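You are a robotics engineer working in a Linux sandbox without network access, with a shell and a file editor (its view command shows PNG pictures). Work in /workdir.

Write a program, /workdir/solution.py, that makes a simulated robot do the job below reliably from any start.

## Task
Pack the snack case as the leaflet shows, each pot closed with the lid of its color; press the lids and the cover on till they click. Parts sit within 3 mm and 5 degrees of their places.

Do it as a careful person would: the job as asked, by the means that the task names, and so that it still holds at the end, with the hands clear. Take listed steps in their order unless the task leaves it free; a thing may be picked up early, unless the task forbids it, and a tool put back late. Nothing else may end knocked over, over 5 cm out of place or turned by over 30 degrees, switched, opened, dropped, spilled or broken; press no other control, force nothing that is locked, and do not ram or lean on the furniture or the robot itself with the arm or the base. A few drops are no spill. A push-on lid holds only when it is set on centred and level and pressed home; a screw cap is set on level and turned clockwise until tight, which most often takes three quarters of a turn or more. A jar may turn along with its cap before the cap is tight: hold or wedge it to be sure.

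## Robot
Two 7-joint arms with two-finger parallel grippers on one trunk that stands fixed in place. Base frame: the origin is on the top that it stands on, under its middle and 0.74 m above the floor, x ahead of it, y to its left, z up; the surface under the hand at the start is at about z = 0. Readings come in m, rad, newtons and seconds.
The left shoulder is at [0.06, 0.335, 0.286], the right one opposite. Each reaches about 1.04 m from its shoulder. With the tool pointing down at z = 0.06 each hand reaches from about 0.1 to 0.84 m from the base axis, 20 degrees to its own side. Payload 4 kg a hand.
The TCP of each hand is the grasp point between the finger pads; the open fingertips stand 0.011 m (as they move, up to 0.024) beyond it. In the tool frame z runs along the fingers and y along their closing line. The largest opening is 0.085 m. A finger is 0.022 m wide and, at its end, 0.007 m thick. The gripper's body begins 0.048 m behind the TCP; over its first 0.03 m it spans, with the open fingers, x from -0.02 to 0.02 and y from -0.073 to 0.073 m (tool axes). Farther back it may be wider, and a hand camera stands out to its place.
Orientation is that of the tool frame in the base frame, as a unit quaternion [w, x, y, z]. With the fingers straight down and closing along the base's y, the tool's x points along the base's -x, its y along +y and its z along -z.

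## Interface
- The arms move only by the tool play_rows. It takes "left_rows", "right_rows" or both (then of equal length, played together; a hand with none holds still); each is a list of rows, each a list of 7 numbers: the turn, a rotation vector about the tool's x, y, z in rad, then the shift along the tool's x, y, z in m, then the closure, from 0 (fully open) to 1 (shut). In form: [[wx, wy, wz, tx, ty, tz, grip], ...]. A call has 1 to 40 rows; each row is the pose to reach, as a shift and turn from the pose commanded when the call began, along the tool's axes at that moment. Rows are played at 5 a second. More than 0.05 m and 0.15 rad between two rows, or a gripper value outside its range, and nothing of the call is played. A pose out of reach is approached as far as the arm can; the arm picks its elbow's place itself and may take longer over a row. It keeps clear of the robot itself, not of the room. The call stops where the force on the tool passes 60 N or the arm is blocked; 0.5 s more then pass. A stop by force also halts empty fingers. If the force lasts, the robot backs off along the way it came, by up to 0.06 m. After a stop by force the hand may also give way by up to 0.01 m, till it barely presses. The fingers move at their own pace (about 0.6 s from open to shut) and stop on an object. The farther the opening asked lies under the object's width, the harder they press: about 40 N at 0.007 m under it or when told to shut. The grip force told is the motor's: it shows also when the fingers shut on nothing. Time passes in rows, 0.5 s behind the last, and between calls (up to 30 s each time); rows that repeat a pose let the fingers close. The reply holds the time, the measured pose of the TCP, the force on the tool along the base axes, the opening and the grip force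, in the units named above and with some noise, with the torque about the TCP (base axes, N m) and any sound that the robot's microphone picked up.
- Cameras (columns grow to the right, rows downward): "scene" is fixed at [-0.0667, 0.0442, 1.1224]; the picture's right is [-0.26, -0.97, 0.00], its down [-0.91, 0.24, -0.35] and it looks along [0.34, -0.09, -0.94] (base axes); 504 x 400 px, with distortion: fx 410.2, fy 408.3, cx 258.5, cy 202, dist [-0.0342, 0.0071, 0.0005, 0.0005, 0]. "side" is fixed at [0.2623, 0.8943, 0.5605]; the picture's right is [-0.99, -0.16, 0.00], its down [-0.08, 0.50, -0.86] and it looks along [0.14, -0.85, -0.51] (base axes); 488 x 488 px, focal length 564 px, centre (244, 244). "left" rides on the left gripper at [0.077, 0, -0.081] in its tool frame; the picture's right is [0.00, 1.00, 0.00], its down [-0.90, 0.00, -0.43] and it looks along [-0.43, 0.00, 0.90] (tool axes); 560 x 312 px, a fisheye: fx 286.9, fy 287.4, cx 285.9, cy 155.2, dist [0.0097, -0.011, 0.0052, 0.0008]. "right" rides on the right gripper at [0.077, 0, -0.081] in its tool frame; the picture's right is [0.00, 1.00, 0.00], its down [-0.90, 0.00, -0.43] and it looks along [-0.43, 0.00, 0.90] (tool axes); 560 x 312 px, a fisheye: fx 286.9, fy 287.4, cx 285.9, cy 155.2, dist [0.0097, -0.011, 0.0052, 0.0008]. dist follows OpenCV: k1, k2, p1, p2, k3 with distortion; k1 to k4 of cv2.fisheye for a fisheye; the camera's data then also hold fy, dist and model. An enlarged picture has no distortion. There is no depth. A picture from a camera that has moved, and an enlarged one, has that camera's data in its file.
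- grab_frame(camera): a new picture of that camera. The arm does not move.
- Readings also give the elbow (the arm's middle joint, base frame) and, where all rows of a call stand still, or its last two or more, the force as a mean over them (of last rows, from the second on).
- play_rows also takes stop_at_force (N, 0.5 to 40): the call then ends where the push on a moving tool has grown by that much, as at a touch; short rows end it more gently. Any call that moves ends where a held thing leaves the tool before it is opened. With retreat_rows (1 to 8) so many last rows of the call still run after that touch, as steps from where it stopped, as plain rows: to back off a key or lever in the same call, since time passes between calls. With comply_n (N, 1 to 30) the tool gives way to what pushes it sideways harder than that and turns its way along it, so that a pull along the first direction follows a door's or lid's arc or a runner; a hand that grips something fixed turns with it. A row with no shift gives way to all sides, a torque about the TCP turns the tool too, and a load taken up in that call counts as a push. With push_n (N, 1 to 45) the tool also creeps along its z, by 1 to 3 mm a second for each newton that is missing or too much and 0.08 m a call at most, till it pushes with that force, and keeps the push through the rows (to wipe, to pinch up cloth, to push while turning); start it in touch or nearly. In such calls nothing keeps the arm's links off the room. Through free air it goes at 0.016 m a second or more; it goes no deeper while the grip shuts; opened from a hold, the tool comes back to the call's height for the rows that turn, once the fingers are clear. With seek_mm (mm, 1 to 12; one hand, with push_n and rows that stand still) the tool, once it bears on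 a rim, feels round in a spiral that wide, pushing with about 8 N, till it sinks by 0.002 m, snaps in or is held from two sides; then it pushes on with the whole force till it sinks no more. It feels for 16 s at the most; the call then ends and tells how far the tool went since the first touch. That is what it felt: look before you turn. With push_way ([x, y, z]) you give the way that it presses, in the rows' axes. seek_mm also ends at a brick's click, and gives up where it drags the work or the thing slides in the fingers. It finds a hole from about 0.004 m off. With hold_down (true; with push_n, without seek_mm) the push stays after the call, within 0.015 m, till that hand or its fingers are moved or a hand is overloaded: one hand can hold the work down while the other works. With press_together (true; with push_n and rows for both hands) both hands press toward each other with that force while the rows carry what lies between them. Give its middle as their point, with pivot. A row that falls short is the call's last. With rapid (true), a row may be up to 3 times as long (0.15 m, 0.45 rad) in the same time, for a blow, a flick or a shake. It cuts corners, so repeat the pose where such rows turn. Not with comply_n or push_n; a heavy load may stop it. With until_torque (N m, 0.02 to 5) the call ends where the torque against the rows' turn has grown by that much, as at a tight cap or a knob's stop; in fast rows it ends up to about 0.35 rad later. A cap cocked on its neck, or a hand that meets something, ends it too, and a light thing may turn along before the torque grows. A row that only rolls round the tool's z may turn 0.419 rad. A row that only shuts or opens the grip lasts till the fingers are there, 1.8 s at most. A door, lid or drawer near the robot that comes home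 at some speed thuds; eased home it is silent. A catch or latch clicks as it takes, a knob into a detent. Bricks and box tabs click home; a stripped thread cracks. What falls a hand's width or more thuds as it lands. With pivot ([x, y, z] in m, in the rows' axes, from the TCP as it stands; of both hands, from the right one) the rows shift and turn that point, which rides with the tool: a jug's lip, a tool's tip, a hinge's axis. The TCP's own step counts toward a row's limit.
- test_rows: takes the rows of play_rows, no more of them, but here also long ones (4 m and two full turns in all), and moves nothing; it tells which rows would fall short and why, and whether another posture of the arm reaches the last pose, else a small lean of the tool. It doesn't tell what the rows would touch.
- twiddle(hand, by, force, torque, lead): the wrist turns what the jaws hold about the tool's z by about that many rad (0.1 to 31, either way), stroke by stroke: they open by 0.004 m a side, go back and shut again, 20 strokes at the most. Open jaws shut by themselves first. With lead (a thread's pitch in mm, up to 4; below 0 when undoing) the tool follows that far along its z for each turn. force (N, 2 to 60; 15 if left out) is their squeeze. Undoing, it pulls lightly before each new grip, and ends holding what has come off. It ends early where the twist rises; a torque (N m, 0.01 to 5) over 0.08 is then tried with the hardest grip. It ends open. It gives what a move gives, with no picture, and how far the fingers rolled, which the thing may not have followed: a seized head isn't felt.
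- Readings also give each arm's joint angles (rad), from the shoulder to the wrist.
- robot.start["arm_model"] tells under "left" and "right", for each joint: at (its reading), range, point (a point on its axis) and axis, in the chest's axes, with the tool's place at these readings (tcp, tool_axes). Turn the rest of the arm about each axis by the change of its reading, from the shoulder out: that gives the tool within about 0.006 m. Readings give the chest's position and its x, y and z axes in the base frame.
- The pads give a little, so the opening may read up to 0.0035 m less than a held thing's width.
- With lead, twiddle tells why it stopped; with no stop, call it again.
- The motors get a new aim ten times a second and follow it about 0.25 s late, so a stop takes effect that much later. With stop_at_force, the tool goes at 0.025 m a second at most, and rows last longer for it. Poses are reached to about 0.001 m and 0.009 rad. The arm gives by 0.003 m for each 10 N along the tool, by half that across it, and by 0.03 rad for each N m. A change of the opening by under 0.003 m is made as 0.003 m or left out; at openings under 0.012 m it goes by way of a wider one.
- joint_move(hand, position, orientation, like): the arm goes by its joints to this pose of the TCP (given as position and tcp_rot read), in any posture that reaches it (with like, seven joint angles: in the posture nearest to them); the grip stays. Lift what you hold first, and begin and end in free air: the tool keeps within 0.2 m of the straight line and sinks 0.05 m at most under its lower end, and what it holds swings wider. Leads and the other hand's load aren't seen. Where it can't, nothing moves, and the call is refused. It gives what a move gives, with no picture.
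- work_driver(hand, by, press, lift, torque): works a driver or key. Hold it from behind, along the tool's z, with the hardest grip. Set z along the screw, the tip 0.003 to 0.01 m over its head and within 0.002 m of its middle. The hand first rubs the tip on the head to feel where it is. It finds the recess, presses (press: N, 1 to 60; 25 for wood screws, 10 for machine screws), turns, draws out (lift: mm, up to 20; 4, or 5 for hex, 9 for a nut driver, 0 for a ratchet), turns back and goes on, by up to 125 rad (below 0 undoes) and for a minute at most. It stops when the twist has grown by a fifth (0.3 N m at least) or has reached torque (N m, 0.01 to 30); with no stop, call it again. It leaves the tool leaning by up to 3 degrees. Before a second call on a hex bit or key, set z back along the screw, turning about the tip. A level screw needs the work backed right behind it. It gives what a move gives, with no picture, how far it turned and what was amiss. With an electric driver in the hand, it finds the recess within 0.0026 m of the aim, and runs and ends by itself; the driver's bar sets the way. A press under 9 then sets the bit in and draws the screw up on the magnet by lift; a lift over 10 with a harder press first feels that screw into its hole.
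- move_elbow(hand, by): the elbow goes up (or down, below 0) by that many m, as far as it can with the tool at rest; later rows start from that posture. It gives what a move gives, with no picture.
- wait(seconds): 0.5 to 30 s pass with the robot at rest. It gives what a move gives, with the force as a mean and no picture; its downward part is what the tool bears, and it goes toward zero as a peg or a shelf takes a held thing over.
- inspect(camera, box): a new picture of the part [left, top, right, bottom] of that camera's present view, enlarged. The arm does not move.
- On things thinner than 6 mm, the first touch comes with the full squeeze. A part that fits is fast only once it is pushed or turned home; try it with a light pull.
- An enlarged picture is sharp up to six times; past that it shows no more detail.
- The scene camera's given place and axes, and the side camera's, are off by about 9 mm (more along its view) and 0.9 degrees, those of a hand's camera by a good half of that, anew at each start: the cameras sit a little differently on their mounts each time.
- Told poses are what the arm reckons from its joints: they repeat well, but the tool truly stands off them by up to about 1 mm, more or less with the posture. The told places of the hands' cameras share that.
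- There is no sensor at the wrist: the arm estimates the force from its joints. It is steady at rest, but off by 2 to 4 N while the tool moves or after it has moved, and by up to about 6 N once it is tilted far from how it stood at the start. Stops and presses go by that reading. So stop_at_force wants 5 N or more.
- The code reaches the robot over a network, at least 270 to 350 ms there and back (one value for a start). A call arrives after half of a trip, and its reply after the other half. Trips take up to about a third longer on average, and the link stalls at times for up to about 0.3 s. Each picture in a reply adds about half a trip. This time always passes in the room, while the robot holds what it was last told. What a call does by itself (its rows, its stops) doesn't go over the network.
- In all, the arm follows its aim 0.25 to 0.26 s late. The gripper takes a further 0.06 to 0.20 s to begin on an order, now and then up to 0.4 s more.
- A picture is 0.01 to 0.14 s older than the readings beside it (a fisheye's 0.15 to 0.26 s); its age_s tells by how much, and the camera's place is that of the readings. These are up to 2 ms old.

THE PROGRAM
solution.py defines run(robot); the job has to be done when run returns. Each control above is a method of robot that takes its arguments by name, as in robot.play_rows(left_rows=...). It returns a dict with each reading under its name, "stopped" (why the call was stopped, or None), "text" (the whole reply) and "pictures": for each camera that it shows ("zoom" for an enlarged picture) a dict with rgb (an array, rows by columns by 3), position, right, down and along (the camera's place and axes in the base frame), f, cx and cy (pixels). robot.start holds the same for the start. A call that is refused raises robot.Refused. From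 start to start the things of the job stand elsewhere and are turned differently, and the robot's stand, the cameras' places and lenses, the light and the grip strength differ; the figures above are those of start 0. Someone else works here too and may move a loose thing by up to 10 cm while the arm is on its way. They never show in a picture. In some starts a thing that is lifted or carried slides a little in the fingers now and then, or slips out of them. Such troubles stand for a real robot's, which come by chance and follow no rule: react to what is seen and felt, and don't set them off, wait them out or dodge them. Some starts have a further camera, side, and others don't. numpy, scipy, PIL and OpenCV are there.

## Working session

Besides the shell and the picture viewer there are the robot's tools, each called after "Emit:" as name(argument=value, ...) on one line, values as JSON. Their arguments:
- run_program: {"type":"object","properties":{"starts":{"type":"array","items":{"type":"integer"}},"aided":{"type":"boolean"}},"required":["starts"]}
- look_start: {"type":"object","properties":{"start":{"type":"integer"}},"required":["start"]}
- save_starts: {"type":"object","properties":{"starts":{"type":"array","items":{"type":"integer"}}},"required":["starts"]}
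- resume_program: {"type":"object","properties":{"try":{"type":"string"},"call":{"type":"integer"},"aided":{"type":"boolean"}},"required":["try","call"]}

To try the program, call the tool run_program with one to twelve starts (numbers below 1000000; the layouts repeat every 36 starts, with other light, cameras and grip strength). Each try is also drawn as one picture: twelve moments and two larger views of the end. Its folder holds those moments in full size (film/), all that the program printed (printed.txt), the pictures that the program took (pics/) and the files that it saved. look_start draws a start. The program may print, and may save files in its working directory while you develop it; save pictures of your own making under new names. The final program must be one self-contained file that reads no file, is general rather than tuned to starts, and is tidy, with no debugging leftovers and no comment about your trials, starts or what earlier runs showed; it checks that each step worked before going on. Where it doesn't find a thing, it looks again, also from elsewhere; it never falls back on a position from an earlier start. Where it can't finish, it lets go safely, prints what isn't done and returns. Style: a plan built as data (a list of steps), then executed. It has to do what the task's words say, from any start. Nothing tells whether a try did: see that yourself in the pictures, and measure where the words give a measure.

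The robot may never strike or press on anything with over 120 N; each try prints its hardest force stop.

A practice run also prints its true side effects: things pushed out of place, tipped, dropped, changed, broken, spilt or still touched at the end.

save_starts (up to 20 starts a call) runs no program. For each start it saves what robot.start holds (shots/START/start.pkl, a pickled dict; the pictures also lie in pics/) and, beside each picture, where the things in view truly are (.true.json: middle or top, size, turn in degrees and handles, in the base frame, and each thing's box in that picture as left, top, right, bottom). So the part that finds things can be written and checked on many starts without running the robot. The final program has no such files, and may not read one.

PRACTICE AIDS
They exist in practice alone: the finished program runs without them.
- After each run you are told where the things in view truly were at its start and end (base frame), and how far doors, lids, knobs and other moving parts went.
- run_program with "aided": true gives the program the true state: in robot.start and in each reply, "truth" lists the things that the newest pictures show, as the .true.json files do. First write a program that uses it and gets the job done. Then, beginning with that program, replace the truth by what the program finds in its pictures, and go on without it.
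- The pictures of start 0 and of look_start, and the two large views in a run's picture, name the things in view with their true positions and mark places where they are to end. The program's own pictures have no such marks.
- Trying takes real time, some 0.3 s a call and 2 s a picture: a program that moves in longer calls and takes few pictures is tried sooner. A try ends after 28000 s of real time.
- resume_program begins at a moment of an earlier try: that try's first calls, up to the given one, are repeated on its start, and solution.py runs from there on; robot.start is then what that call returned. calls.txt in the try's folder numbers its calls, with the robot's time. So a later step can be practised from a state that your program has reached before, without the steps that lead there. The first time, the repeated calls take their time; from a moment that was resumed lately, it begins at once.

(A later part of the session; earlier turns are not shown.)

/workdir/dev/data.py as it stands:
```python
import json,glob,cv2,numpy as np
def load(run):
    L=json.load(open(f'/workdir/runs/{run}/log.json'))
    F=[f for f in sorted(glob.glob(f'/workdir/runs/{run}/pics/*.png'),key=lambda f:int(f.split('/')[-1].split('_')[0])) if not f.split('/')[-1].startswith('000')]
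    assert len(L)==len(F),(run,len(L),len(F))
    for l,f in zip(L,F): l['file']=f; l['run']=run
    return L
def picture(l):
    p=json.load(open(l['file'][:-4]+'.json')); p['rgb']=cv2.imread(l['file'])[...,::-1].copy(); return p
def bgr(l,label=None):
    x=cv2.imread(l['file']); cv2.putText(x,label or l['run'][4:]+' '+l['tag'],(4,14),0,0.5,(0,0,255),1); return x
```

```bash
cd /workdir && cat src/b_vision.py
```

```text
# ---------------------------------------------------------------------------------
# Pictures
# ---------------------------------------------------------------------------------

# hue and its half range in degrees, least saturation
COLOURS = {"teal": (176, 20, 0.20), "orange": (27, 12, 0.50), "red": (0, 14, 0.30),
           "yellow": (51, 11, 0.36), "blue": (215, 17, 0.20), "purple": (285, 30, 0.18),
           "brown": (23, 9, 0.42), "green": (100, 36, 0.12)}
WHITE_LEVEL = 0.72


def ramp(values, edge, width):
    """Rises from 0 to 1 around an edge."""
    return np.clip((values - edge) / width + 0.5, 0, 1)


def likeness(rgb, colour):
    """How much each pixel of a white-balanced picture is of a colour, from 0 to 1."""
    hue, saturation, value = np.moveaxis(cv2.cvtColor(rgb, cv2.COLOR_RGB2HSV), -1, 0)
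    if colour == "white":
        return ramp(-saturation, -0.13, 0.06) * ramp(value, 0.42, 0.15)
    middle, half_range, least = COLOURS[colour]
    return (ramp(-np.abs(wrap(hue - middle, 360)), -half_range, half_range / 2)
            * ramp(saturation, least, 0.12) * ramp(value, 0.11, 0.06))


def white_balance(pictures):
    """The gains that make the pale, bright things in a camera's pictures white."""
    pixels = np.vstack([picture["rgb"][::3, ::3].reshape(-1, 3) for picture in pictures]) / 255
    paleness = pixels.min(1) / np.maximum(pixels.max(1), 1e-3)
    bright = pixels.min(1) > np.quantile(pixels.min(1), 0.8)
    return WHITE_LEVEL / np.median(pixels[bright & (paleness >= np.median(paleness[bright]))], axis=0)


class View:
    """A hand camera's picture, with the blocks (pose, half sizes) that stood in its sight."""

    def __init__(self, picture, mount, gains, blocks):
        axes = np.transpose([picture[key] for key in ("right", "down", "along", "position")])
        self.camera = np.vstack([axes, [0, 0, 0, 1]]) @ mount
        self.focal = np.array([picture["f"], picture.get("fy", picture["f"])])
        self.centre = np.array([picture["cx"], picture["cy"]]) - 0.5
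        self.fisheye = picture["dist"] if picture.get("model") == "fisheye" else None
        self.rgb = np.float32(np.minimum(picture["rgb"] * gains / 255, 1))
        self.blocks = blocks

    @property
    def eye(self):
        return self.camera[:3, 3]

    def project(self, points):
        rays = (points - self.eye) @ self.camera[:3, :3]
        if self.fisheye is None:
            return rays[..., :2] / np.maximum(rays[..., 2:], 1e-6) * self.focal + self.centre
        angle = np.minimum(np.arctan2(np.linalg.norm(rays[..., :2], axis=-1), rays[..., 2]), 1.4)
        radius = angle * np.polyval([*self.fisheye[::-1], 1], angle ** 2)
        return unit(rays[..., :2]) * radius[..., None] * self.focal + self.centre

    def colours(self, points):
        """The colours at which a grid of points is seen."""
        return cv2.remap(self.rgb, np.float32(self.project(points)), None, cv2.INTER_LINEAR,
                         borderMode=cv2.BORDER_REPLICATE)

    def sees(self, points, blocks=()):
        """Which points lie in the picture with no block before them."""
        pixels = self.project(points)
        seen = np.all((pixels > 4) & (pixels < np.array(self.rgb.shape[1::-1]) - 5), axis=-1)
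        for where, half in [*self.blocks, *blocks]:
            eye = (self.eye - where[:3, 3]) @ where[:3, :3]
            rays = (points[seen] - self.eye) @ where[:3, :3] + 1e-12
            sides = np.array([(-half - eye) / rays, (half - eye) / rays])
            enter, leave = sides.min(0).max(-1), sides.max(0).min(-1)
            seen[seen] = (enter > leave) | (leave < 0) | (enter > 0.985)
        return seen


def finger_blocks(tool, opening):
    """The fingers and their links."""
    inner, tip = opening / 2, tip_reach(opening)
    links = [((inner + 0.007, tip), (inner + 0.007, tip - 0.04), 0.012, 0.0075),
             ((inner + 0.006, tip - 0.038), (0.075, -0.076), 0.013, 0.009),
             ((inner + 0.007, tip - 0.04), (0.014, -0.08), 0.019, 0.007)]
    blocks = []
    for (start, end, half_x, half_y), side in itertools.product(links, (-1, 1)):
        start, end = (np.array([0, side * y, z]) for y, z in (start, end))
        where = pose((start + end) / 2, (-math.atan2(*(end - start)[1:]), 0, 0))
        blocks.append((tool @ where, np.array([half_x, half_y, np.linalg.norm(end - start) / 2])))
    return blocks


def parts_of(thing):
    """The boxes that a thing is made of: the middle and the half sizes of each."""
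    half_x, half_y, half_z = np.array(thing.size) / 2
    if thing.kind in ("case", "tray"):
        wall = WALL / 2 if thing.kind == "case" else WALL
        return [part for side in (-1, 1) for part in (
            ((0, side * (half_y - wall), half_z), (half_x, wall, half_z)),
            ((side * (half_x - wall), 0, half_z), (wall, half_y, half_z)))]
    if thing.kind == "cover":
        return [((0, 0, 2 * half_z - HANDLE[2] / 2), np.array(HANDLE) / 2)]
    return [((0, 0, half_z), (half_x, half_y, half_z))]


def blocks_of(thing, where):
    """What hides other things; the cover is clear but for its handle."""
    if thing.kind == "leaflet":
        return [(where @ pose((0, 0, thing.size[2] / 2), (math.atan2(*thing.size[:0:-1]), 0, 0)),
                 np.array([thing.size[0], math.hypot(*thing.size[1:]), 0.004]) / 2)]
    if thing.kind in ("pot", "lid"):
        half = np.array(thing.size) / 2 * (0.93, 0.4, 1)
        return [(where @ upright((0, 0, half[2]), turn), half) for turn in np.arange(4) * math.pi / 4]
    return [(where @ pose(middle), np.array(half)) for middle, half in parts_of(thing)]


# ---------------------------------------------------------------------------------
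# Outlines
# ---------------------------------------------------------------------------------

# Round things by their sections (radius, height), and the inner edges of their rims.
SECTIONS = {"pot": [(0, 0), (0.0195, 0), (0.021, 0.036), (0, 0.036)],
            "lid": [(0, 0), (0.0245, 0), (0.0245, 0.0098), (0.0233, 0.011), (0, 0.011)]}
INNER_RIM = 0.002
GRAZING = 0.3   # glossy faces seen at a flatter angle mirror what lies behind them
INNER_RIMS = {"pot": (0.0194, 0.036, 1), "lid": (0.0215, 0, -1)}


def box_edges(where, half, rounding):
    """Points along a box's edges, each with its tangent and the normals of its two faces."""
    for axis, *signs in itertools.product(range(3), (-1, 1), (-1, 1)):
        tangent, *normals = np.roll(np.eye(3), -axis, axis=0) * np.array([1, *signs])[:, None]
        span = half[axis] - 2 * rounding
        count = int(np.clip(span / 0.001, 1, 30))
        for share in (2 * np.arange(count) + 1) / count - 1:
            point = sum(normals) * (half - rounding) + share * span * tangent
            yield [apply(where, [point])[0], *(np.array([tangent, *normals]) @ where[:3, :3].T)]


@functools.lru_cache(maxsize=None)
def edges_of(thing):
    """Points on a thing's edges, their tangents, and the normals of the faces that meet there."""
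    edges = []
    if thing.kind in SECTIONS:
        section = np.array([(radius, 0, height) for radius, height in SECTIONS[thing.kind]])
        normals = unit(np.cross((0, 1, 0), np.diff(section, axis=0)))
        radius, height, facing = INNER_RIMS[thing.kind]
        corners = [*zip(section[1:-1], normals[:-1], normals[1:]), ((radius, 0, height), facing * UP, facing * UP)]
        for (point, one, other), turn in itertools.product(corners, np.arange(48) * math.pi / 24):
            edges.append(apply(upright((0, 0, 0), turn), [point, (0, 1, 0), one, other]))
    elif thing.kind in ("case", "tray"):
        half = np.array(thing.size) / 2
        edges = list(box_edges(pose(UP * half[2]), half, thing.rounding))
        if thing.kind == "case":
            inner = box_edges(pose(UP * half[2]), half - (INNER_RIM, INNER_RIM, 0), thing.rounding)
            edges += [[point, tangent, UP, UP] for point, tangent, one, other in inner if (one + other)[2] > 0]
    else:
        edges = list(box_edges(*blocks_of(thing, np.eye(4))[0], thing.rounding))
    return np.swapaxes(edges, 0, 1)


def outline(thing, where, eye):
    """The edge points that face the eye, their tangents and outward ways, and which are on the contour."""
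    points, *ways = edges_of(thing)
    points = apply(where, points)
    tangents, one, other = np.array(ways) @ where[:3, :3].T
    rays = unit(points - eye)
    facing = np.array([-np.sum(normals * rays, axis=1) for normals in (one, other)])
    contour = facing.min(0) < 0
    outward = unit(np.cross(tangents, rays))
    outward *= np.where(np.sum(outward * (one + other), axis=1) < 0, -1, 1)[:, None]
    points = points + thing.rounding * np.where(contour[:, None], outward, unit(one + other))
    shown = (facing.max(0) > GRAZING) & (np.abs(np.sum(tangents * rays, axis=1)) < 0.95)
    return points[shown], tangents[shown], outward[shown], contour[shown]


@dataclass
class Trace:
    """The edges that pictures show across the points of an outline."""
    points: np.ndarray
    outward: np.ndarray
    pixel: np.ndarray       # the size of a pixel at each point
    offsets: np.ndarray     # of the likeliest edges, for each point
    weights: np.ndarray

    def slopes(self, pivot):
        """How far each point moves outward for a shift and a turn about the pivot."""
        return np.c_[self.outward, np.cross(self.points - pivot, self.outward)]

    def match(self, moves, width):
        """The offset of the edge that suits each point once it has moved, and how well."""
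        widths = np.maximum(width, self.pixel)[:, None]
        suits = self.weights * np.exp(-0.5 * ((self.offsets - moves[:, None]) / widths) ** 2)
        best = suits.argmax(1)[:, None]
        return np.take_along_axis(self.offsets, best, 1)[:, 0], suits.max(1)

    def certainty(self, suits, width):
        """The weights of matches; neighbours share their errors, so each counts for little."""
        return 0.2 * suits / (0.0002 ** 2 + (self.pixel / 2) ** 2 + (width / 4) ** 2)


def trace(view, thing, where, reach, blocks=()):
    """Look for edges within `reach` of a thing's outline."""
    points, tangents, outward, contour = outline(thing, where, view.eye)
    seen = view.sees(points, blocks)
    if seen.sum() < 6:
        return None
    points, tangents, outward, contour = points[seen], tangents[seen], outward[seen], contour[seen]
    pixel = np.linalg.norm(points - view.eye, axis=1) / view.focal[0]
    step = np.maximum(pixel, reach / 30)
    count = math.ceil(reach / np.median(step)) + 5
    offsets = step[:, None] * np.arange(-count, count + 1)
    lines = points[:, None] + offsets[..., None] * outward[:, None]
    rgb = sum(view.colours(lines + (tap * pixel[:, None] * tangents)[:, None]) for tap in (-1.5, 0, 1.5)) / 3
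    lab = cv2.cvtColor(rgb, cv2.COLOR_RGB2Lab)
    contrast = np.linalg.norm(lab[:, 2:] - lab[:, :-2], axis=-1)
    before, middle, after = contrast[:, 1:-3], contrast[:, 2:-2], contrast[:, 3:-1]
    peak = (middle > before) & (middle >= after)
    offsets = offsets[:, 3:-3] + step[:, None] * (after - before) / np.maximum(2 * (2 * middle - before - after), 1e-6)
    own = likeness(rgb, thing.colour)
    inside, outside = np.maximum(own[:, :-6], own[:, 1:-5]), np.minimum(own[:, 5:-1], own[:, 6:])
    if thing.kind == "pack":
        kinship = np.where(contour[:, None], 0.7 - 0.5 * outside, 0.4)
    else:
        kinship = 0.35 + contour[:, None] * (0.65 * inside * (1 - outside) - 0.25 * outside * (1 - inside))
    weights = peak * kinship * middle ** 2 / (middle ** 2 + 5.0 ** 2)
    best = np.argsort(-weights, axis=1)[:, :6]
    return Trace(points, outward, pixel, *(np.take_along_axis(table, best, 1) for table in (offsets, weights)))


def joined(traces):
    traces = [vars(one).values() for one in traces if one is not None]
    return Trace(*map(np.concatenate, zip(*traces))) if traces else None


# ---------------------------------------------------------------------------------
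# Fitting
# ---------------------------------------------------------------------------------


@dataclass
class Sighting:
    where: np.ndarray
    score: float    # the share of the outline that the pictures bear out
    points: int     # of the outline that were in sight


def middle_of(thing, where):
    return apply(where, [UP * thing.size[2] / 2])[0]


def best_on_grid(edges, slopes, reach):
    """The amounts (-1 to 1) of the free motions that bring most points onto an edge."""
    step = max(reach / 9, 0.0008)
    counts = np.minimum(np.abs(slopes).max(0) / step, 9).round().astype(int)
    grid = np.array(list(itertools.product(*[np.arange(-count, count + 1) / max(count, 1) for count in counts])))
    moves = np.arange(-40, 41) * step / 2
    table = np.array([edges.match(np.full(len(slopes), move), step * 0.8)[1] for move in moves])
    places = np.clip(np.rint(grid @ slopes.T / step * 2).astype(int) + 40, 0, 80)
    scores = table[places, np.arange(len(slopes))].mean(1)
    return grid[np.argmax(scores - 0.005 * np.sum(grid ** 2, axis=1))]


def fit(thing, views, guess, spread, blocks=(), axes=np.eye(3), riders=()):
    """Fit a thing's outline to views, shifting and turning it about `axes` by about `spread` at most."""
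    spread = np.array(spread, float)
    motions = (np.kron(np.eye(2), axes) * spread)[:, spread > 0]
    pivot = middle_of(thing, guess)
    widest = spread[:3].max() + spread[3:].max() * max(thing.size) / 2
    amounts, where = np.zeros(motions.shape[1]), guess
    for stage, reach in enumerate((widest + 0.002, 0.002 + widest / 5, 0.002)):
        edges = joined(trace(view, part, where @ place, reach, blocks)
                       for view in views for part, place in [(thing, np.eye(4)), *riders])
        if edges is None:
            return Sighting(guess, 0.0, 0)
        slopes = edges.slopes(middle_of(thing, where)) @ motions
        change = best_on_grid(edges, slopes, reach) if stage == 0 else np.zeros_like(amounts)
        for width in np.array([1.0, 0.8, 0.6, 0.5]) * max(reach / 6, 0.0008):
            offsets, suits = edges.match(slopes @ change, width)
            weighted = slopes.T * edges.certainty(suits, width)
            change = np.linalg.solve(weighted @ slopes + np.eye(len(change)), weighted @ offsets - amounts)
        amounts = amounts + change
        motion = motions @ amounts
        where = pose(pivot + motion[:3], motion[3:]) @ shifted(guess, -pivot)
    suits = edges.match(slopes @ change, 0.0006)[1]
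    thirds = np.digitize(apply(inverse(where), edges.points)[:, 0] / thing.size[0], (-1 / 6, 1 / 6))
    weakest = min([suits[thirds == third].mean() for third in range(3) if np.sum(thirds == third) > 12] + [1])
    return Sighting(where, (suits.mean() + min(weakest, suits.mean())) / 2, len(suits))


def calibrate(views, case):
    """How a camera really sits on its hand, from its views of the case; the views are put right."""
    told = [view.camera for view in views]
    spread = np.array([0.02, 0.02, 0.1] + [0.005] * 3 + [0.01] * 3)
    amounts, where = np.zeros(9), case
    for width in (0.008, 0.006, 0.004, 0.003, 0.002, 0.0015, 0.001, 0.0007, 0.0007):
        normal, side = np.diag(spread ** -2.0), -amounts / spread ** 2
        for view in views:
            edges = trace(view, CASE, where, 3 * width)
            if edges is not None:
                offsets, suits = edges.match(np.zeros(len(edges.points)), width)
                slopes = np.c_[edges.slopes(where[:3, 3])[:, [0, 1, 5]],
                               -edges.slopes(view.eye) @ np.kron(np.eye(2), view.camera[:3, :3])]
                weighted = slopes.T * edges.certainty(suits ** 2, width)
                normal, side = normal + weighted @ slopes, side + weighted @ offsets
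        amounts = amounts + np.linalg.solve(normal, side)
        where = shifted(case @ upright((0, 0, 0), amounts[2]), (*amounts[:2], 0))
        mount = pose(amounts[3:6], amounts[6:])
        for view, camera in zip(views, told):
            view.camera = camera @ mount
    return mount, where


# ---------------------------------------------------------------------------------
# Finding
# ---------------------------------------------------------------------------------

MAP_STEP = 0.005
MAP = np.stack(np.meshgrid(np.arange(-0.2, 0.75, MAP_STEP), np.arange(-0.8, 0.8, MAP_STEP), [0.0]), -1)[:, :, 0]


def outside(thing, where, points):
    """How far points lie outside a thing's footprint; below 0 within it."""
    level = upright(where[:3, 3], yaw_of(where))
    return (np.abs(apply(inverse(level), points)[..., :2]) - np.array(thing.size[:2]) / 2).max(-1)


def ground(world, point):
    """The height of the tray or table under a point."""
    on_tray = any(outside(tray, world[tray], [point])[0] < 0 for tray in TRAYS if tray in world)
    return TRAY_FLOOR if on_tray else 0.0


def blocks_in(world, *but):
    return [block for thing, where in world.items() if thing not in but and thing.kind != "tray"
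            for block in blocks_of(thing, where)]


def colour_map(thing, views, world):
    """For each place on the table, how well the views agree that it has a thing's colour."""
    points = MAP + UP * {"cover": 0.028, "tray": 0.008}.get(thing.kind, 0.7 * thing.size[2] + 0.003)
    blocks = blocks_in(world, thing)
    votes, sight = np.zeros(MAP.shape[:2]), np.full(MAP.shape[:2], 1e-6)
    for view in views:
        weight = view.sees(points, blocks) / np.sum((points - view.eye) ** 2, axis=-1)
        votes += weight * likeness(view.colours(points), thing.colour)
        sight += weight
    for other, where in world.items():
        if other is not thing and other.kind != "cover" and (other.kind == "tray") == (thing.kind == "tray"):
            margin = 0.025 if other.kind == "divider" and thing.kind != "divider" else 0.008
            votes[outside(other, where, MAP) < margin] = 0
    return votes / sight


def colour_spots(thing, views, world, area):
    """The poses within an area of the map where a patch of colour has the thing's shape, the best first."""
    share = colour_map(thing, views, world)
    half = np.maximum(HANDLE[:2] if thing.kind == "cover" else thing.size[:2], 0.012) / 2
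    span = math.ceil((np.linalg.norm(half) + 0.015) / MAP_STEP)
    cells = np.stack(np.meshgrid(*[np.arange(-span, span + 1) * MAP_STEP] * 2, [0.0]), -1)[:, :, 0]
    count = 1 if thing.kind in (*SECTIONS, "pack") else round(half[0] / 0.002)
    yaws = np.arange(count) * math.pi / count - math.pi
    matches = []
    for yaw in yaws:
        beyond = (np.abs(apply(upright((0, 0, 0), -yaw), cells)[..., :2]) - half).max(-1)
        within = ramp(-beyond, 0, MAP_STEP)
        around = (beyond > MAP_STEP) & (beyond < 3 * MAP_STEP)
        matches.append(cv2.filter2D(share, -1, within / within.sum() - 0.5 * around / around.sum(),
                                    borderType=cv2.BORDER_CONSTANT))
    best, turned = np.max(matches, axis=0) * area, yaws[np.argmax(matches, axis=0)]
    peaks = (best == ndimage.maximum_filter(best, 7)) & (best > 0.02)
    order = np.argsort(-best[peaks])[:6 if thing.kind == "pack" else 3]
    return [upright(spot, yaw) for spot, yaw in zip(MAP[peaks][order], turned[peaks][order])]


def read_print(pack, views, sighting):
    """Turn a pack's pose so that its band lies along -y; without its colour it scores nothing."""
    strips = np.stack(np.meshgrid(np.linspace(-0.4, 0.4, 9), (-0.42, -0.33, 0.33, 0.42), [1.0]), -1)[:, :, 0]
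    points = apply(sighting.where, strips * pack.size)
    shares = [likeness(view.colours(points), pack.colour).reshape(2, -1).mean(1)
              for view in views if view.sees(points).mean() > 0.7]
    band, head = np.mean(shares or [(0, 0)], axis=0)
    turned = (band > head) != (pack is CRACKERS)
    return Sighting(sighting.where @ upright((0, 0, 0), math.pi * turned),
                    sighting.score * ramp(abs(band - head), 0.1, 0.2), sighting.points)


def candidates(thing, views, world, area=True):
    """Upright poses in which the views might show a thing, the best first."""
    blocks = blocks_in(world, thing)
    turns = np.arange(6) * math.pi / 6 if thing.kind == "pack" else [0.0]
    turn_spread = 0 if thing.kind in SECTIONS else 0.3 if thing.kind in ("pack", "cover") else 0.06
    found = []
    for spot, turn in itertools.product(colour_spots(thing, views, world, area), turns):
        place = spot[:3, 3]
        height = RACK_FLOOR if thing.kind == "divider" else 0 if thing.kind == "tray" else ground(world, place)
        near = sorted((view for view in views if view.sees(place[None] + UP * 0.03, blocks)[0]),
                      key=lambda view: np.linalg.norm(view.eye - place))[:4]
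        guess = spot @ upright(UP * height, turn)
        sighting = fit(thing, near, guess, (0.02, 0.02, 0, 0, 0, turn_spread), blocks)
        found.append(read_print(thing, near, sighting) if thing.kind == "pack" else sighting)
    return sorted(found, key=lambda sighting: -sighting.score)
```

```bash
cd /workdir && cat src/c_arm.py src/d_grasp.py
```

```text
# ---------------------------------------------------------------------------------
# Clearance and reach
# ---------------------------------------------------------------------------------

FULL_OPENING = 0.085
PAD_HALF_WIDTH = 0.011
UPPER_ARM, FOREARM, WRIST_TO_TCP = 0.4208, 0.3143, 0.3095
SHOULDERS = {"left": np.array([0.06, 0.335, 0.286]), "right": np.array([0.06, -0.335, 0.286])}


def prism(x=0.0, y=0.0, half=(0.0, 0.0), radius=0.0, top=0.0, slope=0.0):
    """An upright solid with rounded corners; its top may rise along its y."""
    return [x, y, 0.0, *half, radius, top, slope]


ROBOT_SOLIDS = [
    prism(radius=0.045, top=0.05),
    prism(-0.008, 0, (0.082, 0.020), 0.004, 0.106),
    prism(-0.06, 0, (0.06, 0.0), 0.018, 0.33, 0.0),
    prism(0.06, 0.335, radius=0.048, top=0.35),
    prism(0.06, -0.335, radius=0.048, top=0.35),
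]


def solids_of(thing, where):
    """The prisms that a thing fills, in the base frame."""
    half_x, half_y, height = thing.size[0] / 2, thing.size[1] / 2, thing.size[2]
    if thing.kind in ("case", "tray"):
        wall = 0.0015 if thing.kind == "case" else 0.003
        solids = [prism(0, side * (half_y - wall), (half_x, wall), top=height) for side in (-1, 1)]
        solids += [prism(side * (half_x - wall), 0, (wall, half_y), top=height) for side in (-1, 1)]
    elif thing.kind == "leaflet":
        solids = [prism(half=(half_x, half_y), top=height / 2 + 0.004, slope=height / half_y / 2),
                  prism(0, half_y + 0.5, (2.0, 0.5), top=2.0)]
    elif thing.kind == "cover":
        solids = [prism(half=(half_x, half_y), top=height - HANDLE[2]),
                  prism(half=(HANDLE[0] / 2, HANDLE[1] / 2), top=height)]
    elif thing.kind in ("pot", "lid"):
        solids = [prism(radius=half_x, top=height)]
    else:
        solids = [prism(half=(half_x, half_y), top=height)]
    solids = np.array(solids)
    level = upright(where[:3, 3], yaw_of(where))
    solids[:, :2] = apply(level, solids[:, :3])[:, :2]
    solids[:, 2] = yaw_of(where)
    solids[:, 6] += where[2, 3]
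    return solids


def clearance(balls, tools, solids):
    """For each tool pose, the least gap between its balls (x, y, z, radius) and the solids."""
    points = apply(np.asarray(tools), balls[:, :3])
    gaps = np.full(len(points), 1.0)
    low, high = points.min((0, 1)) - 0.08, points.max((0, 1)) + 0.08
    for x, y, yaw, half_x, half_y, radius, top, slope in solids:
        span = math.hypot(half_x, half_y) + radius
        if not (low[0] - span < x < high[0] + span and low[1] - span < y < high[1] + span):
            continue
        dx, dy = points[..., 0] - x, points[..., 1] - y
        along = dx * math.cos(yaw) + dy * math.sin(yaw)
        across = dy * math.cos(yaw) - dx * math.sin(yaw)
        out_x, out_y = np.abs(along) - half_x, np.abs(across) - half_y
        beside = (np.hypot(np.maximum(out_x, 0), np.maximum(out_y, 0))
                  + np.minimum(np.maximum(out_x, out_y), 0) - radius)
        above = (points[..., 2] - top - slope * across) / math.hypot(1, slope)
        gap = np.maximum(beside, above) if slope else np.where(
            (beside > 0) & (above > 0), np.hypot(beside, above), np.maximum(beside, above))
        gaps = np.minimum(gaps, (gap - balls[:, 3]).min(-1))
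    return gaps


def tip_reach(opening):
    """How far the fingertips stand beyond the TCP; they swing on a four-bar linkage."""
    return math.sqrt(0.0575 ** 2 - (0.037 - (FULL_OPENING - opening) / 2) ** 2) - 0.033


def hand_balls(opening):
    """Balls (x, y, z, radius in the tool frame) that trace the outside of a hand."""
    inner, tip = opening / 2, tip_reach(opening)
    finger = [(inner + 0.002, tip - 0.002, 0.009), (inner + 0.005, tip - 0.002, 0.009),
              (inner + 0.005, tip - 0.012, 0.009), (inner + 0.005, tip - 0.024, 0.009),
              (inner + 0.005, tip - 0.035, 0.009), (inner + 0.011, tip - 0.009, 0.005),
              (inner + 0.011, tip - 0.022, 0.005), (inner + 0.011, tip - 0.035, 0.005)]
    finger += [(inner + out, tip - 0.033 - out / 2, 0.012) for out in np.arange(0.014, 0.03, 0.003)]
    finger += [(y, z, 0.011) for y, z in np.linspace((inner + 0.03, tip - 0.052), (0.066, -0.072), 5)]
    balls = [(along * x, side * y, z, 0.002)
             for y, z, x in finger for side in (-1, 1) for along in (-1, -0.5, 0, 0.5, 1)]
    balls += [(0, side * 0.018, z, 0.022) for side in (-1, 0, 1) for z in (-0.068, -0.085)]
    balls += [(0, 0, -z, 0.044) for z in np.arange(0.125, 0.3, 0.035)] + [(0, 0, -WRIST_TO_TCP, 0.06)]
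    balls += [(-0.042, 0, -0.09, 0.022), (-0.042, 0, -0.11, 0.022), (0.078, 0, -0.095, 0.026)]
    balls += [(0.058, y, -0.15, 0.028) for y in (-0.025, 0, 0.025)]
    return np.array(balls)


def load_balls(thing, grip):
    """Balls that trace the underside of a thing held with the pose `grip` in the tool frame."""
    counts = [max(2, round(side / 0.015)) for side in thing.size[:2]]
    grid = itertools.product(*[np.linspace(-side / 2, side / 2, count)
                               for side, count in zip(thing.size, counts)], [0.0])
    points = apply(grip, np.array(list(grid)))
    return np.c_[points, np.full(len(points), 0.002)]


def posture(hand, tools):
    """The reach to spare, and the twist of the camera from facing the elbow, with the elbow up."""
    tools = np.asarray(tools)
    pointing = tools[:, :3, 2]
    wrist = tools[:, :3, 3] - WRIST_TO_TCP * pointing - SHOULDERS[hand]
    span = np.linalg.norm(wrist, axis=1)
    line = unit(wrist)
    ahead = (UPPER_ARM ** 2 - FOREARM ** 2 + span ** 2) / (2 * span)
    rise = np.sqrt(np.maximum(UPPER_ARM ** 2 - ahead ** 2, 0))
    elbow = ahead[:, None] * line + rise[:, None] * unit(UP - line[:, 2:] * line)
    forearm = unit(wrist - elbow)
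    aligned = np.sum(forearm * pointing, axis=1)
    back = unit(aligned[:, None] * pointing - forearm)
    twist = np.arctan2(np.sum(back * tools[:, :3, 1], axis=1), np.sum(back * tools[:, :3, 0], axis=1))
    bend = np.arccos(np.clip(aligned, -1, 1))
    outward = -np.sum(back[:, :2] * unit(wrist[:, :2]), axis=1)
    elbow_out = np.sum(elbow[:, :2] * unit(wrist[:, :2]), axis=1)
    spare = np.min([span - 0.248, 0.728 - span, np.linalg.norm(wrist[:, :2], axis=1) - 0.12,
                    elbow_out - 0.03, (bend - 0.25) / 4, (2.0 - bend) / 4, outward / 4], axis=0)
    return spare, twist % (2 * math.pi)


# ---------------------------------------------------------------------------------
# Moving the arms
# ---------------------------------------------------------------------------------

DEAD_TWIST = 0.12    # the last joint's ends lie this near to a twist of 0 and of a full turn
TRAVEL_GAP = 0.008


class Arm:
    """One arm: its readings, and checked moves of its tool."""

    def __init__(self, robot, hand):
        self.robot, self.hand = robot, hand
        self.reply = robot.start
        self.aim = self.tool
        self.opening = min(self.width, FULL_OPENING)
        self.load = None
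        self.grip = None
        side = 1 if hand == "left" else -1
        self.rest = tool_pose((0.25, side * 0.68, 0.25), -side * math.pi / 2)

    def read(self, name):
        return self.reply[f"{self.hand}_{name}"]

    @property
    def tool(self):
        w, x, y, z = self.read("tcp_rot")
        return pose(self.read("position"), Rotation.from_quat([x, y, z, w]).as_rotvec())

    @property
    def width(self):
        return self.read("grip_width")

    @property
    def twist(self):
        """The twist as `posture` has it, on the turn that the last joint is on."""
        joint = self.read("joint angles")[6]
        rough = math.pi - joint if self.hand == "left" else math.pi + joint
        return rough + wrap(posture(self.hand, [self.tool])[1][0] - rough)

    def rows(self, tools):
        """Tool poses as rows, with the turn running on past half a circle."""
        closure = float(np.clip(1 - self.opening / FULL_OPENING, 0, 1))
        rows, last = [], np.zeros(3)
        for relative in inverse(self.aim) @ np.asarray(tools):
            turn = turn_of(relative)
            last = min(turn, turn - 2 * math.pi * unit(turn), key=lambda way: np.linalg.norm(way - last))
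            rows.append([*last.tolist(), *relative[:3, 3].tolist(), closure])
        return {f"{self.hand}_rows": rows}

    def play(self, tools, **options):
        """Play tool poses as rows, 40 to a call; tells whether all of them were played."""
        for first in range(0, len(tools), 40):
            part = tools[first:first + 40]
            self.reply = self.robot.play_rows(**self.rows(part), **options)
            self.aim = self.tool
            if self.reply["stopped"] or "out of reach" in self.reply["text"]:
                return False
            error = inverse(self.tool) @ part[-1]
            if np.linalg.norm(error[:3, 3]) < 0.002 and "push_n" not in options:
                self.aim = self.tool @ pose(error[:3, 3] / 2, turn_of(error) / 2)
        return True

    def can_follow(self, path):
        """Ask the robot whether it could follow a path from where it is."""
        rows = paced([self.tool, *path], 0.06, 0.35)
        picks = np.unique(np.linspace(0, len(rows) - 1, 40).round().astype(int))
        try:
            reply = self.robot.test_rows(**self.rows([rows[index] for index in picks]))
        except self.robot.Refused:
            return False
        return "fall short" not in reply["text"]

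    def routes(self, start, twist, goal, solids, balls):
        """Clear paths in reach, the shortest first, each with the twist that it ends on."""
        (yaw, lean), (goal_yaw, goal_lean) = tool_angles(start), tool_angles(goal)
        end_twist = posture(self.hand, [goal])[1][0]
        heading = [math.atan2(*(apply(end, [[0, 0, -WRIST_TO_TCP]])[0] - SHOULDERS[self.hand])[1::-1])
                   for end in (start, goal)]
        rough = end_twist - twist + heading[1] - heading[0]
        turn = rough + wrap(goal_yaw - yaw - rough)
        chord = goal[:3, 3] - start[:3, 3]
        aside = unit(np.cross(chord, UP)) if distance(start, goal) > 0.01 else np.array([1.0, 0, 0])
        top = max(start[2, 3], goal[2, 3])
        shapes = sorted(itertools.product((0, 0.05, 0.11, 0.18), (0, 0.06, -0.06, 0.13, -0.13, 0.22, -0.22)),
                        key=lambda shape: 2 * shape[0] + abs(shape[1]))
        need = min(TRAVEL_GAP, clearance(balls, [start, goal], solids).min() - 0.001)
        least = min(0.0, posture(self.hand, [start])[0][0] - 0.002)
        for (lift, bulge), level in itertools.product(shapes, (False, True)):
            if lift and not level:
                continue
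            ends = [end[:3, 3] + level * UP * (top + lift - end[2, 3]) for end in (start, goal)]
            path = [tool_pose(ends[0] + share * (ends[1] - ends[0]) + aside * bulge * math.sin(math.pi * share),
                              yaw + share * turn, lean + share * (goal_lean - lean))
                    for share in np.linspace(0, 1, 21)] + [goal]
            spare, twists = posture(self.hand, [start, *path])
            twists = np.unwrap(twists)
            twists += twist - twists[0]
            inside = max(math.pi - DEAD_TWIST, abs(twist - math.pi) + 0.1)
            if (spare.min() >= least and np.abs(twists - math.pi).max() <= inside
                    and clearance(balls, path, solids).min() >= need):
                yield path, twists[-1]

    def balls(self):
        balls = hand_balls(max(self.opening, self.width))
        return balls if self.load is None else np.vstack([balls, load_balls(self.load, self.grip)])

    def route(self, goal, solids, then=()):
        """A path to the goal that the robot confirms, with the poses `then` after it; or None."""
        for path, _ in itertools.islice(self.routes(self.tool, self.twist, goal, solids, self.balls()), 4):
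            if self.can_follow([*path, *then]):
                return path
        return None

    def follow(self, path):
        step, turn = (0.045, 0.14) if self.load is None else (0.03, 0.12)
        if not self.play(paced([self.tool, *path], step, turn, eased=True) + [path[-1]]):
            raise Setback(f"the {self.hand} arm was held up on its way")

    def travel(self, goal, solids):
        path = self.route(goal, solids)
        if path is None:
            raise Setback(f"the {self.hand} arm has no clear way")
        self.follow(path)

    def glide(self, goal, step=0.02, **options):
        """Go straight to the goal; tells whether the tool got there."""
        return self.play(paced([self.tool, goal], step, 0.1), **options)

    def settle(self, goal):
        """Take up what the joints left of the way to the goal."""
        for _ in range(3):
            error = inverse(self.tool) @ goal
            if np.linalg.norm(error[:3, 3]) < 0.0003 and np.linalg.norm(turn_of(error)) < 0.003:
                break
            self.play(paced([self.tool, goal], 0.01, 0.05) + [goal])

    def set_opening(self, opening):
        self.opening = opening
        self.play([self.tool] * 2)


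def paced(path, step, turn, eased=False):
    """Rows along a path that lie at most `step` and `turn` apart."""
    path = np.asarray(path)
    turns = Rotation.from_matrix(np.swapaxes(path[:-1, :3, :3], 1, 2) @ path[1:, :3, :3]).as_rotvec()
    shifts = np.diff(path[:, :3, 3], axis=0)
    efforts = np.maximum(np.linalg.norm(shifts, axis=1) / step, np.linalg.norm(turns, axis=1) / turn)
    marks = np.r_[0, np.cumsum(efforts + 1e-9)]
    paces = np.ones(math.ceil(marks[-1]))
    if eased:
        paces = np.r_[0.3, 0.7, paces[1:], 0.7, 0.3]
    rows = []
    for mark in np.cumsum(paces) / paces.sum() * marks[-1]:
        leg = min(np.searchsorted(marks, mark) - 1, len(shifts) - 1)
        share = (mark - marks[leg]) / (marks[leg + 1] - marks[leg])
        rows.append(shifted(path[leg] @ pose(turn=turns[leg] * share), shifts[leg] * share))
    return rows


# ---------------------------------------------------------------------------------
# Choosing a grip
# ---------------------------------------------------------------------------------

HOVER = 0.075        # a hand looks at a thing from this far over its grip
CARRY_HEIGHT = 0.072  # of a carried thing's underside
LEANS = (0.0, 0.17, -0.17, 0.35, -0.35, 0.52, -0.52, 0.65, 0.8)


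@dataclass(frozen=True)
class Style:
    """How a kind of thing is taken."""
    depths: tuple       # heights of the fingertips over its underside, the best first
    gap: float          # open on each side of it
    squeeze: float      # opening asked under its width
    lean_cost: float


STYLES = {
    "divider": Style((0.014, 0.020), 0.008, 0.008, 1.0),
    "pot": Style((0.012, 0.015, 0.018, 0.022), 0.004, 0.008, 4.0),
    "lid": Style((0.0015,), 0.004, 0.008, 8.0),
    "pack": Style((0.004, 0.007, 0.010, 0.013, 0.016), 0.004, 0.007, 4.0),
    "cover": Style((0.014,), 0.008, 0.008, 8.0),
}
RELEASE_GAP = 0.002


@dataclass
class Grasp:
    hand: str
    grip: np.ndarray    # the thing's pose in the tool frame
    seat: np.ndarray    # the pose that the thing is to be brought to
    cost: float


def grip_width(thing):
    return HANDLE[1] if thing.kind == "cover" else thing.size[1]


def grip_shapes(thing):
    """The ways to hold a thing: its poses in the tool frame, each with a cost."""
    style, width = STYLES[thing.kind], grip_width(thing)
    yaws = np.arange(24) * math.pi / 12 if thing.kind in ("pot", "lid") else (0, math.pi)
    shifts = {0.0: 0.0}
    if thing.kind == "divider":
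        shifts = {shift: 40 * abs(shift) for shift in np.arange(-6, 7) * 0.01}
    for yaw, lean, shift, (rank, depth) in itertools.product(yaws, LEANS, shifts, enumerate(style.depths)):
        overlap = thing.size[2] - depth
        if overlap < 0.007:
            continue
        low_corner = (math.copysign(PAD_HALF_WIDTH, -lean) if lean else 0, 0, tip_reach(width))
        bite = min(PAD_HALF_WIDTH * math.cos(lean), 0.3 * overlap / max(abs(math.tan(lean)), 1e-9))
        corner_x = math.copysign(bite, lean) if lean else 0
        tool = upright((shift, 0, depth), yaw) @ tool_pose((corner_x, 0, 0), 0, lean) @ pose(-np.array(low_corner))
        yield inverse(tool), style.lean_cost * abs(lean) + 0.5 * (lean < 0) + shifts[shift] + 0.4 * rank


def ease(hand, tools, balls, solids):
    """What it costs a hand to work at these poses; infinite where it cannot."""
    tools = np.asarray(tools)
    spare, twist = posture(hand, tools)
    spare = np.minimum(spare, posture(hand, shifted(tools, UP * HOVER))[0])
    from_end = math.pi - np.abs(twist - math.pi)
    costs = np.full(len(tools), np.inf)
    able = (spare > 0.003) & (from_end > DEAD_TWIST + 0.08)
    if able.any():
        gap = clearance(balls, tools[able], solids)
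        body_gap = clearance(balls, tools[able], ROBOT_SOLIDS)
        cost = (400 * np.maximum(0.004 - gap, 0) + 20 * np.maximum(0.02 - gap, 0)
                + 60 * np.maximum(0.025 - body_gap, 0) + 30 * np.maximum(0.025 - spare[able], 0)
                + np.maximum(0.7 - from_end[able], 0))
        costs[able] = np.where((gap > 0.0005) & (body_gap > 0.003), cost, np.inf)
    return costs


def grasps(thing, where, seats, solids):
    """All ways for either hand to bring a thing to one of the seats, the best first."""
    grips, shape_costs = map(np.array, zip(*grip_shapes(thing)))
    width = grip_width(thing)
    taking, leaving = (hand_balls(width + 2 * gap) for gap in (STYLES[thing.kind].gap, RELEASE_GAP))
    found = []
    for hand in SHOULDERS:
        costs = shape_costs + ease(hand, where @ inverse(grips), taking, solids)
        able = np.flatnonzero(np.isfinite(costs))
        if len(able) == 0:
            continue
        setting = np.array([ease(hand, seat @ inverse(grips[able]), leaving, solids) + cost
                            for seat, cost in seats])
        for index, best, cost in zip(able, setting.argmin(0), setting.min(0)):
            if np.isfinite(cost):
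                found.append(Grasp(hand, grips[index], seats[best][0], costs[index] + cost))
    return sorted(found, key=lambda grasp: grasp.cost)


def equal_seats(thing, seat):
    """The poses that count as a seat, each with a cost."""
    if thing.kind in ("pot", "lid"):
        return [(seat @ upright((0, 0, 0), turn), 0.0) for turn in np.arange(24) * math.pi / 12]
    return [(seat, 0.0), (seat @ upright((0, 0, 0), math.pi), 0.3 * (thing.kind == "pack"))]
```

```bash
cd /workdir && cat dev/aid2.py dev/tw.py dev/mk2.sh dev/vt.py
```

```text
import json,time
def extra(r):
    ex=[l for l in r['text'].split('\n') if not l.startswith(('left_','right_','chest','t:','left joints allow','right joints allow'))]
    return ' | '.join(e[:90] for e in ex)
LOOKS=[(h,(x,sd*y,0.27),-sd*np.pi/2) for h,sd in(('left',1),('right',-1)) for x,y in((0.36,0.58),(0.43,0.35),(0.38,0.10))]
class Aid:
    def __init__(s,robot):
        s.robot=robot; s.arms={h:Arm(robot,h) for h in SHOULDERS}; s.W=true_world(robot.start['truth']); s.log=[]
        if LEAFLET not in s.W: s.W[LEAFLET]=upright([0.635,s.W[CASE][1,3],0],-np.pi/2)
    def solids(s,*skip): return np.vstack([solids_of(k,v) for k,v in s.W.items() if k not in skip])
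    def all(s,*skip): return np.vstack([s.solids(*skip),ROBOT_SOLIDS])
    def show(s,a,tag,goal=None):
        e='' if goal is None else f"err {np.round(1000*(a.tool[:3,3]-goal[:3,3]),1)} {np.round(1000*turn_of(a.tool@inverse(goal)))}"
        print(f"  {a.reply['t']:.0f} {tag} {e} F{a.read('wrist_force')} w{a.width} g{a.read('gripper_force')} {extra(a.reply)}")
    def pic(s,a,tag,P=None,half=None):
        r=s.robot.grab_frame(camera=a.hand); s.log.append(dict(tag=tag,hand=a.hand,tool=a.tool.tolist(),w=a.width,truth=r['truth']))
        if P is not None:
            c=r['pictures'][a.hand]; d=np.array(P)-c['position']; v=np.array([d@c['right'],d@c['down']]); th=math.atan2(np.linalg.norm(v),d@c['along']); uv=unit(v)*th*c['f']+[c['cx'],c['cy']]
            h=int(min(150,c['f']*math.atan(half/np.linalg.norm(d)))); u=int(np.clip(uv[0],h,560-h)); v=int(np.clip(uv[1],h,312-h))
            z=s.robot.inspect(camera=a.hand,box=[u-h,v-h,u+h,v+h]); s.log.append(dict(tag=tag+' zoom',hand=a.hand,tool=a.tool.tolist(),w=a.width,truth=z['truth']))
        return r['truth']
    def true(s,th,T,near):
        best=None
        for o in T:
            k=TRUE_NAMES.get(o['name'])
            if k is th or (o['name']=='short divider' and th in SHORT_DIVIDERS):
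                p=true_pose(o,th)
                if best is None or distance(p,near)<distance(best[0],near): best=(p,o)
        return best
    def rep(s,th,T,exp,tag):
        b=s.true(th,T,exp)
        if b is None: print('   ',tag,'not seen'); return exp
        d=b[0][:3,3]-exp[:3,3]; flag='!!' if np.linalg.norm(d)>0.0022 or b[1]['tilt']>1 else ''
        print('   ',flag,tag,'TRUE-exp',np.round(1000*d,1),'yaw',round(math.degrees(wrap(yaw_of(b[0])-yaw_of(exp),math.pi)),1),'tilt',b[1]['tilt'],b[1]['foot_top_z']); return b[0]
    def park(s,a):
        if distance(a.tool,a.rest)>0.02: a.travel(a.rest,s.all())
    def survey(s):
        s.park(s.arms['right'])
        for h in SHOULDERS:
            a=s.arms[h]
            for hand,p,yaw in LOOKS:
                if hand!=h: continue
                try: a.travel(tool_pose(p,yaw),s.all())
                except Setback as e: print('look',p,e); continue
                T=s.pic(a,'survey')
                for k,v in true_world(T).items():
                    if k not in s.W: s.W[k]=v
            hd=math.atan2(*(s.W[CASE][:3,3]-SHOULDERS[h])[1::-1]); views=[tool_pose(s.W[CASE][:3,3]+UP*0.14,hd+k*np.pi/2+np.pi/4) for k in range(4)]
            tw=posture(h,views)[1]; order=np.argsort(tw)
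            if a.twist>np.pi: order=order[::-1]
            for i in order:
                try: a.travel(views[i],s.all())
                except Setback as e: print('calib',i,tw[i],e); continue
                s.pic(a,'calib')
            s.park(a)
    def lost(s,a,th,now):
        a.load=None; a.opening=0.06; a.glide(shifted(a.tool,UP*0.05)); T=s.pic(a,'lost '+th.name)+s.robot.grab_frame(camera='scene')['truth']; s.log.append(dict(tag='scene',truth=T))
        b=s.true(th,T,now); print('  !! LANDED',b and b[1],np.round(a.tool[:3,3],3))
        if b is None or b[1]['tilt']>5: raise Setback('fallen')
        s.W[th]=b[0]; return False
    def step(s,st):
        th=st.thing; sty=STYLES[th.kind]; w=grip_width(th); print(th.name)
        skip=(th,) if st.support is CASE else (th,st.support)
        for attempt in range(3):
            seat=s.W[st.support]@upright(st.seat,st.turn)
            for n,g in enumerate(grasps(th,s.W[th],equal_seats(th,seat),s.solids(*skip))[:30]):
                a=s.arms[g.hand]; s.park(s.arms['left' if g.hand=='right' else 'right'])
                take=s.W[th]@inverse(g.grip); hover=shifted(take,UP*HOVER); a.opening=w+2*sty.gap
                path=a.route(hover,s.all(),[take])
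                if path: break
                print('  rejected',g.hand,np.round(tool_angles(take),2),round(g.cost,2))
            else: raise Setback('no grasp')
            print('  grasp',g.hand,np.round(tool_angles(take),2),round(g.cost,2),'tcp in thing',np.round(1000*inverse(g.grip)[:3,3],1))
            a.follow(path); s.show(a,'hover',hover)
            T=s.pic(a,'hover '+th.name,apply(s.W[th],[[0,0,th.size[2]]])[0],th.size[0]*0.6+0.012)
            now=s.rep(th,T,s.W[th],'at hover')
            if distance(now,s.W[th])<0.003: break
            print('  !! MOVED'); s.W[th]=now
        a.glide(take,0.01,stop_at_force=8); s.show(a,'down',take)
        T=s.pic(a,'down '+th.name); now=s.rep(th,T,s.W[th],'at down')
        if distance(now,s.W[th])>0.003 or a.reply['stopped']:
            print('  !! MOVED late'); s.W[th]=now; a.glide(hover); return False
        a.set_opening(max(0,w-(0.0055 if th is CRACKERS else sty.squeeze))); s.show(a,'closed',take)
        grip=inverse(a.tool)@s.W[th]; a.load=th; a.grip=grip; start=s.W.pop(th)
        a.glide(shifted(a.tool,UP*(CARRY_HEIGHT-start[2,3]))); s.show(a,'lifted')
        T=s.pic(a,'lifted '+th.name); now=s.rep(th,T,a.tool@grip,'lifted')
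        if abs(a.width-w)>0.004 or np.linalg.norm(now[:3,3]-(a.tool@grip)[:3,3])>0.025:
            print('  !! LOST at lift'); return s.lost(a,th,now)
        put=g.seat@inverse(g.grip); over=shifted(put,UP*(CARRY_HEIGHT-g.seat[2,3]))
        try: a.travel(over,s.all())
        except Setback as e:
            print('  !!',e,a.read('joint angles'),np.round(a.tool[:3,3],3),np.round(tool_angles(a.tool),2),np.round(over[:3,3],3),np.round(tool_angles(over),2))
            if 'no clear' in str(e): raise RuntimeError('stuck')
        s.show(a,'over',over)
        T=s.pic(a,'held '+th.name,apply(a.tool@grip,[[0,0,th.size[2]/2]])[0],0.045); now=s.rep(th,T,a.tool@grip,'held')
        if abs(a.width-w)>0.004 or np.linalg.norm(now[:3,3]-(a.tool@grip)[:3,3])>0.025:
            print('  !! LOST in carry'); return s.lost(a,th,now)
        sup=s.rep(st.support,T,s.W[st.support],'support')
        d=(now[:3,3]-(a.tool@grip)[:3,3])-(sup[:3,3]-s.W[st.support][:3,3]); s.W[st.support]=sup
        if np.linalg.norm(d)>0.0015: print('  correcting',np.round(1000*d,1)); put=shifted(put,-d); a.glide(shifted(over,-d*[1,1,0]))
        a.glide(shifted(put,-UP*(0.003 if th.kind=='divider' else -0.001 if st.clicks else 0.0)),0.005,stop_at_force=6); s.show(a,'touch',put)
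        def press(goal):
            for force in (15,25,35,45):
                a.play([a.aim]*5,push_n=force,push_way=(a.tool[:3,:3].T@-UP).tolist()); s.show(a,f'push {force}',goal)
                if 'snap' in a.reply['text']: break
            a.glide(shifted(a.aim,UP*0.04)); s.show(a,'eased',goal)
        a.load=None; a.set_opening(w+2*RELEASE_GAP+(0.012 if th.kind in('divider','cover') else 0)); s.show(a,'opened',put)
        if st.clicks:
            tool=tool_pose((0,0,0),tool_angles(a.tool)[0]); tool[:3,3]=(sup@upright(st.seat))[:3,3]+UP*(th.size[2]+0.001+tip_reach(0))
            a.glide(shifted(a.tool,UP*0.025)); a.set_opening(0); a.glide(shifted(tool,UP*0.01)); a.glide(tool,0.005); s.show(a,'on top',tool); press(tool)
            a.opening=0.05
        a.glide(shifted(put,UP*HOVER))
        T=s.pic(a,'done '+th.name,apply(g.seat,[[0,0,th.size[2]]])[0],0.04); s.W[th]=s.rep(th,T,sup@upright(st.seat,st.turn),'done'); s.W[CASE]=s.rep(CASE,T,s.W[CASE],'case')
        return True
def run(robot):
    j=Aid(robot); t=time.time(); import sys; old=sys.stdout; sys.stdout=open('out.txt','w')
    try:
        j.survey()
        for st in PLAN:
            if st.support not in j.W: continue
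            for k in range(4):
                try:
                    if j.step(st): break
                except Setback as e:
                    print('!! SETBACK',e); break
        for a in j.arms.values(): j.park(a)
    except Exception as e: print('!! ERROR',repr(e))
    json.dump(j.log,open('log.json','w')); sys.stdout.close(); sys.stdout=old; print('real',time.time()-t)
TRAY=TRAYS[0]
TRUE_NAMES={'snack case':CASE,'leaflet':LEAFLET,'snack case cover':COVER,'long divider':LONG_DIVIDER,'raisin box':RAISINS,'mini cracker pack':CRACKERS,'oat bite pack':OAT_BITE}
for _c in POTS: TRUE_NAMES[f'{_c} dip pot']=POTS[_c]; TRUE_NAMES[f'{_c} dip pot lid']=LIDS[_c]
def true_pose(o,th): return upright([*o['centre'][:2],o['centre'][2]-th.size[2]/2],math.radians(o['yaw']))
def true_world(T):
    W={}
    for o in T:
        th=TRUE_NAMES.get(o['name'])
        if o['name']=='white tray':
            th=TRAYS[o['size'][1]>0.3]; W[th]=upright([*o['centre'][:2],0],math.radians(o['yaw'])); continue
        if th: W[th]=true_pose(o,th)
    sh=sorted([o for o in T if o['name']=='short divider'],key=lambda o:-o['centre'][0])
    for th,o in zip(SHORT_DIVIDERS,sh): W[th]=true_pose(o,th)
    return W
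#!/bin/bash
cd /workdir; cat "$@" > solution.py; python3 -m py_compile solution.py
import sys,glob,os,pickle,time; sys.path.insert(0,'/workdir/dev')
exec(''.join(open(f'/workdir/{f}').read() for f in('src/a_base.py','src/b_vision.py','src/c_arm.py','dev/tw.py')))
from data import *; from mont import mont
np.set_printoptions(suppress=True,precision=1,linewidth=200)
RUNS=sorted(os.path.basename(r) for r in glob.glob('/workdir/runs/01[36]_*'))
_c=json.load(open('/workdir/start0/pics/000_left.json'))
def _cam(p): return np.vstack([np.transpose([p[k] for k in('right','down','along','position')]),[0,0,0,1]])
_a=math.atan2(0.43,0.903); MOUNT=np.array([[0,-math.cos(_a),-math.sin(_a),0.077],[1,0,0,0],[0,-math.sin(_a),math.cos(_a),-0.081],[0,0,0,1]])
def toolof(l): return _cam(json.load(open(l['file'][:-4]+'.json')))@inverse(MOUNT)
def mkview(l,mount=np.eye(4),gains=np.ones(3)): return View(picture(l),mount,gains,finger_blocks(toolof(l),l['w']))
def draw(view,things,blocks=(),sc=1,label=''):
    im=cv2.resize((view.rgb[...,::-1]*255).astype(np.uint8),None,fx=sc,fy=sc,interpolation=cv2.INTER_CUBIC)
    for th,w in things:
        P,t,o,c=outline(th,w,view.eye); seen=view.sees(P,blocks)
        for uv,s,k in zip((view.project(P)+0.5)*sc-0.5,seen,c):
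            if np.abs(uv).max()<3000: cv2.circle(im,(int(uv[0]*16),int(uv[1]*16)),12,((0,255,0) if k else (0,255,255)) if s else (0,0,255),-1,cv2.LINE_AA,4)
    cv2.putText(im,label,(4,14),0,0.5,(0,0,255),1); return im
def err(a,b,period=math.pi): return np.r_[1000*(a[:3,3]-b[:3,3]),np.degrees(wrap(yaw_of(a)-yaw_of(b),period))]
def cal(run):
    L=load(run); out={}
    for h in('left','right'):
        ls=[l for l in L if l.get('hand')==h and l['tag'] in('survey','calib')]
        g=white_balance([picture(l) for l in ls]); V=[mkview(l,gains=g) for l in ls]
        T=true_world([o for l in ls for o in l['truth']])[CASE]
        best=max((fit(CASE,V,upright(p,y),(0.03,0.03,0,0,0,0.15)) for p in colour_spots(CASE,V,(),2) for y in -math.pi/2+np.array([-0.25,0,0.25])),key=lambda s:s.score)
        m,w=calibrate(V,best.where); s=fit(CASE,V,w,(0.003,0.003,0,0,0,0.02))
        per=[err(fit(CASE,[v],w,(0.003,0.003,0.003,0,0,0.02)).where,w) for v,l in zip(V,ls) if l['tag']=='calib']
        print(run,h[0],'coarse',err(best.where,T),round(best.score,2),'mount',1000*m[:3,3],1000*turn_of(m),'case',err(w,T),round(s.score,2),'per-view rms',np.sqrt(np.mean(np.square(per),0)))
        out[h]=(m,g)
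    return out
if __name__=='__main__':
    t=time.time(); pickle.dump({r:cal(r) for r in RUNS},open('/workdir/dev/cal.pkl','wb')); print(time.time()-t)
```

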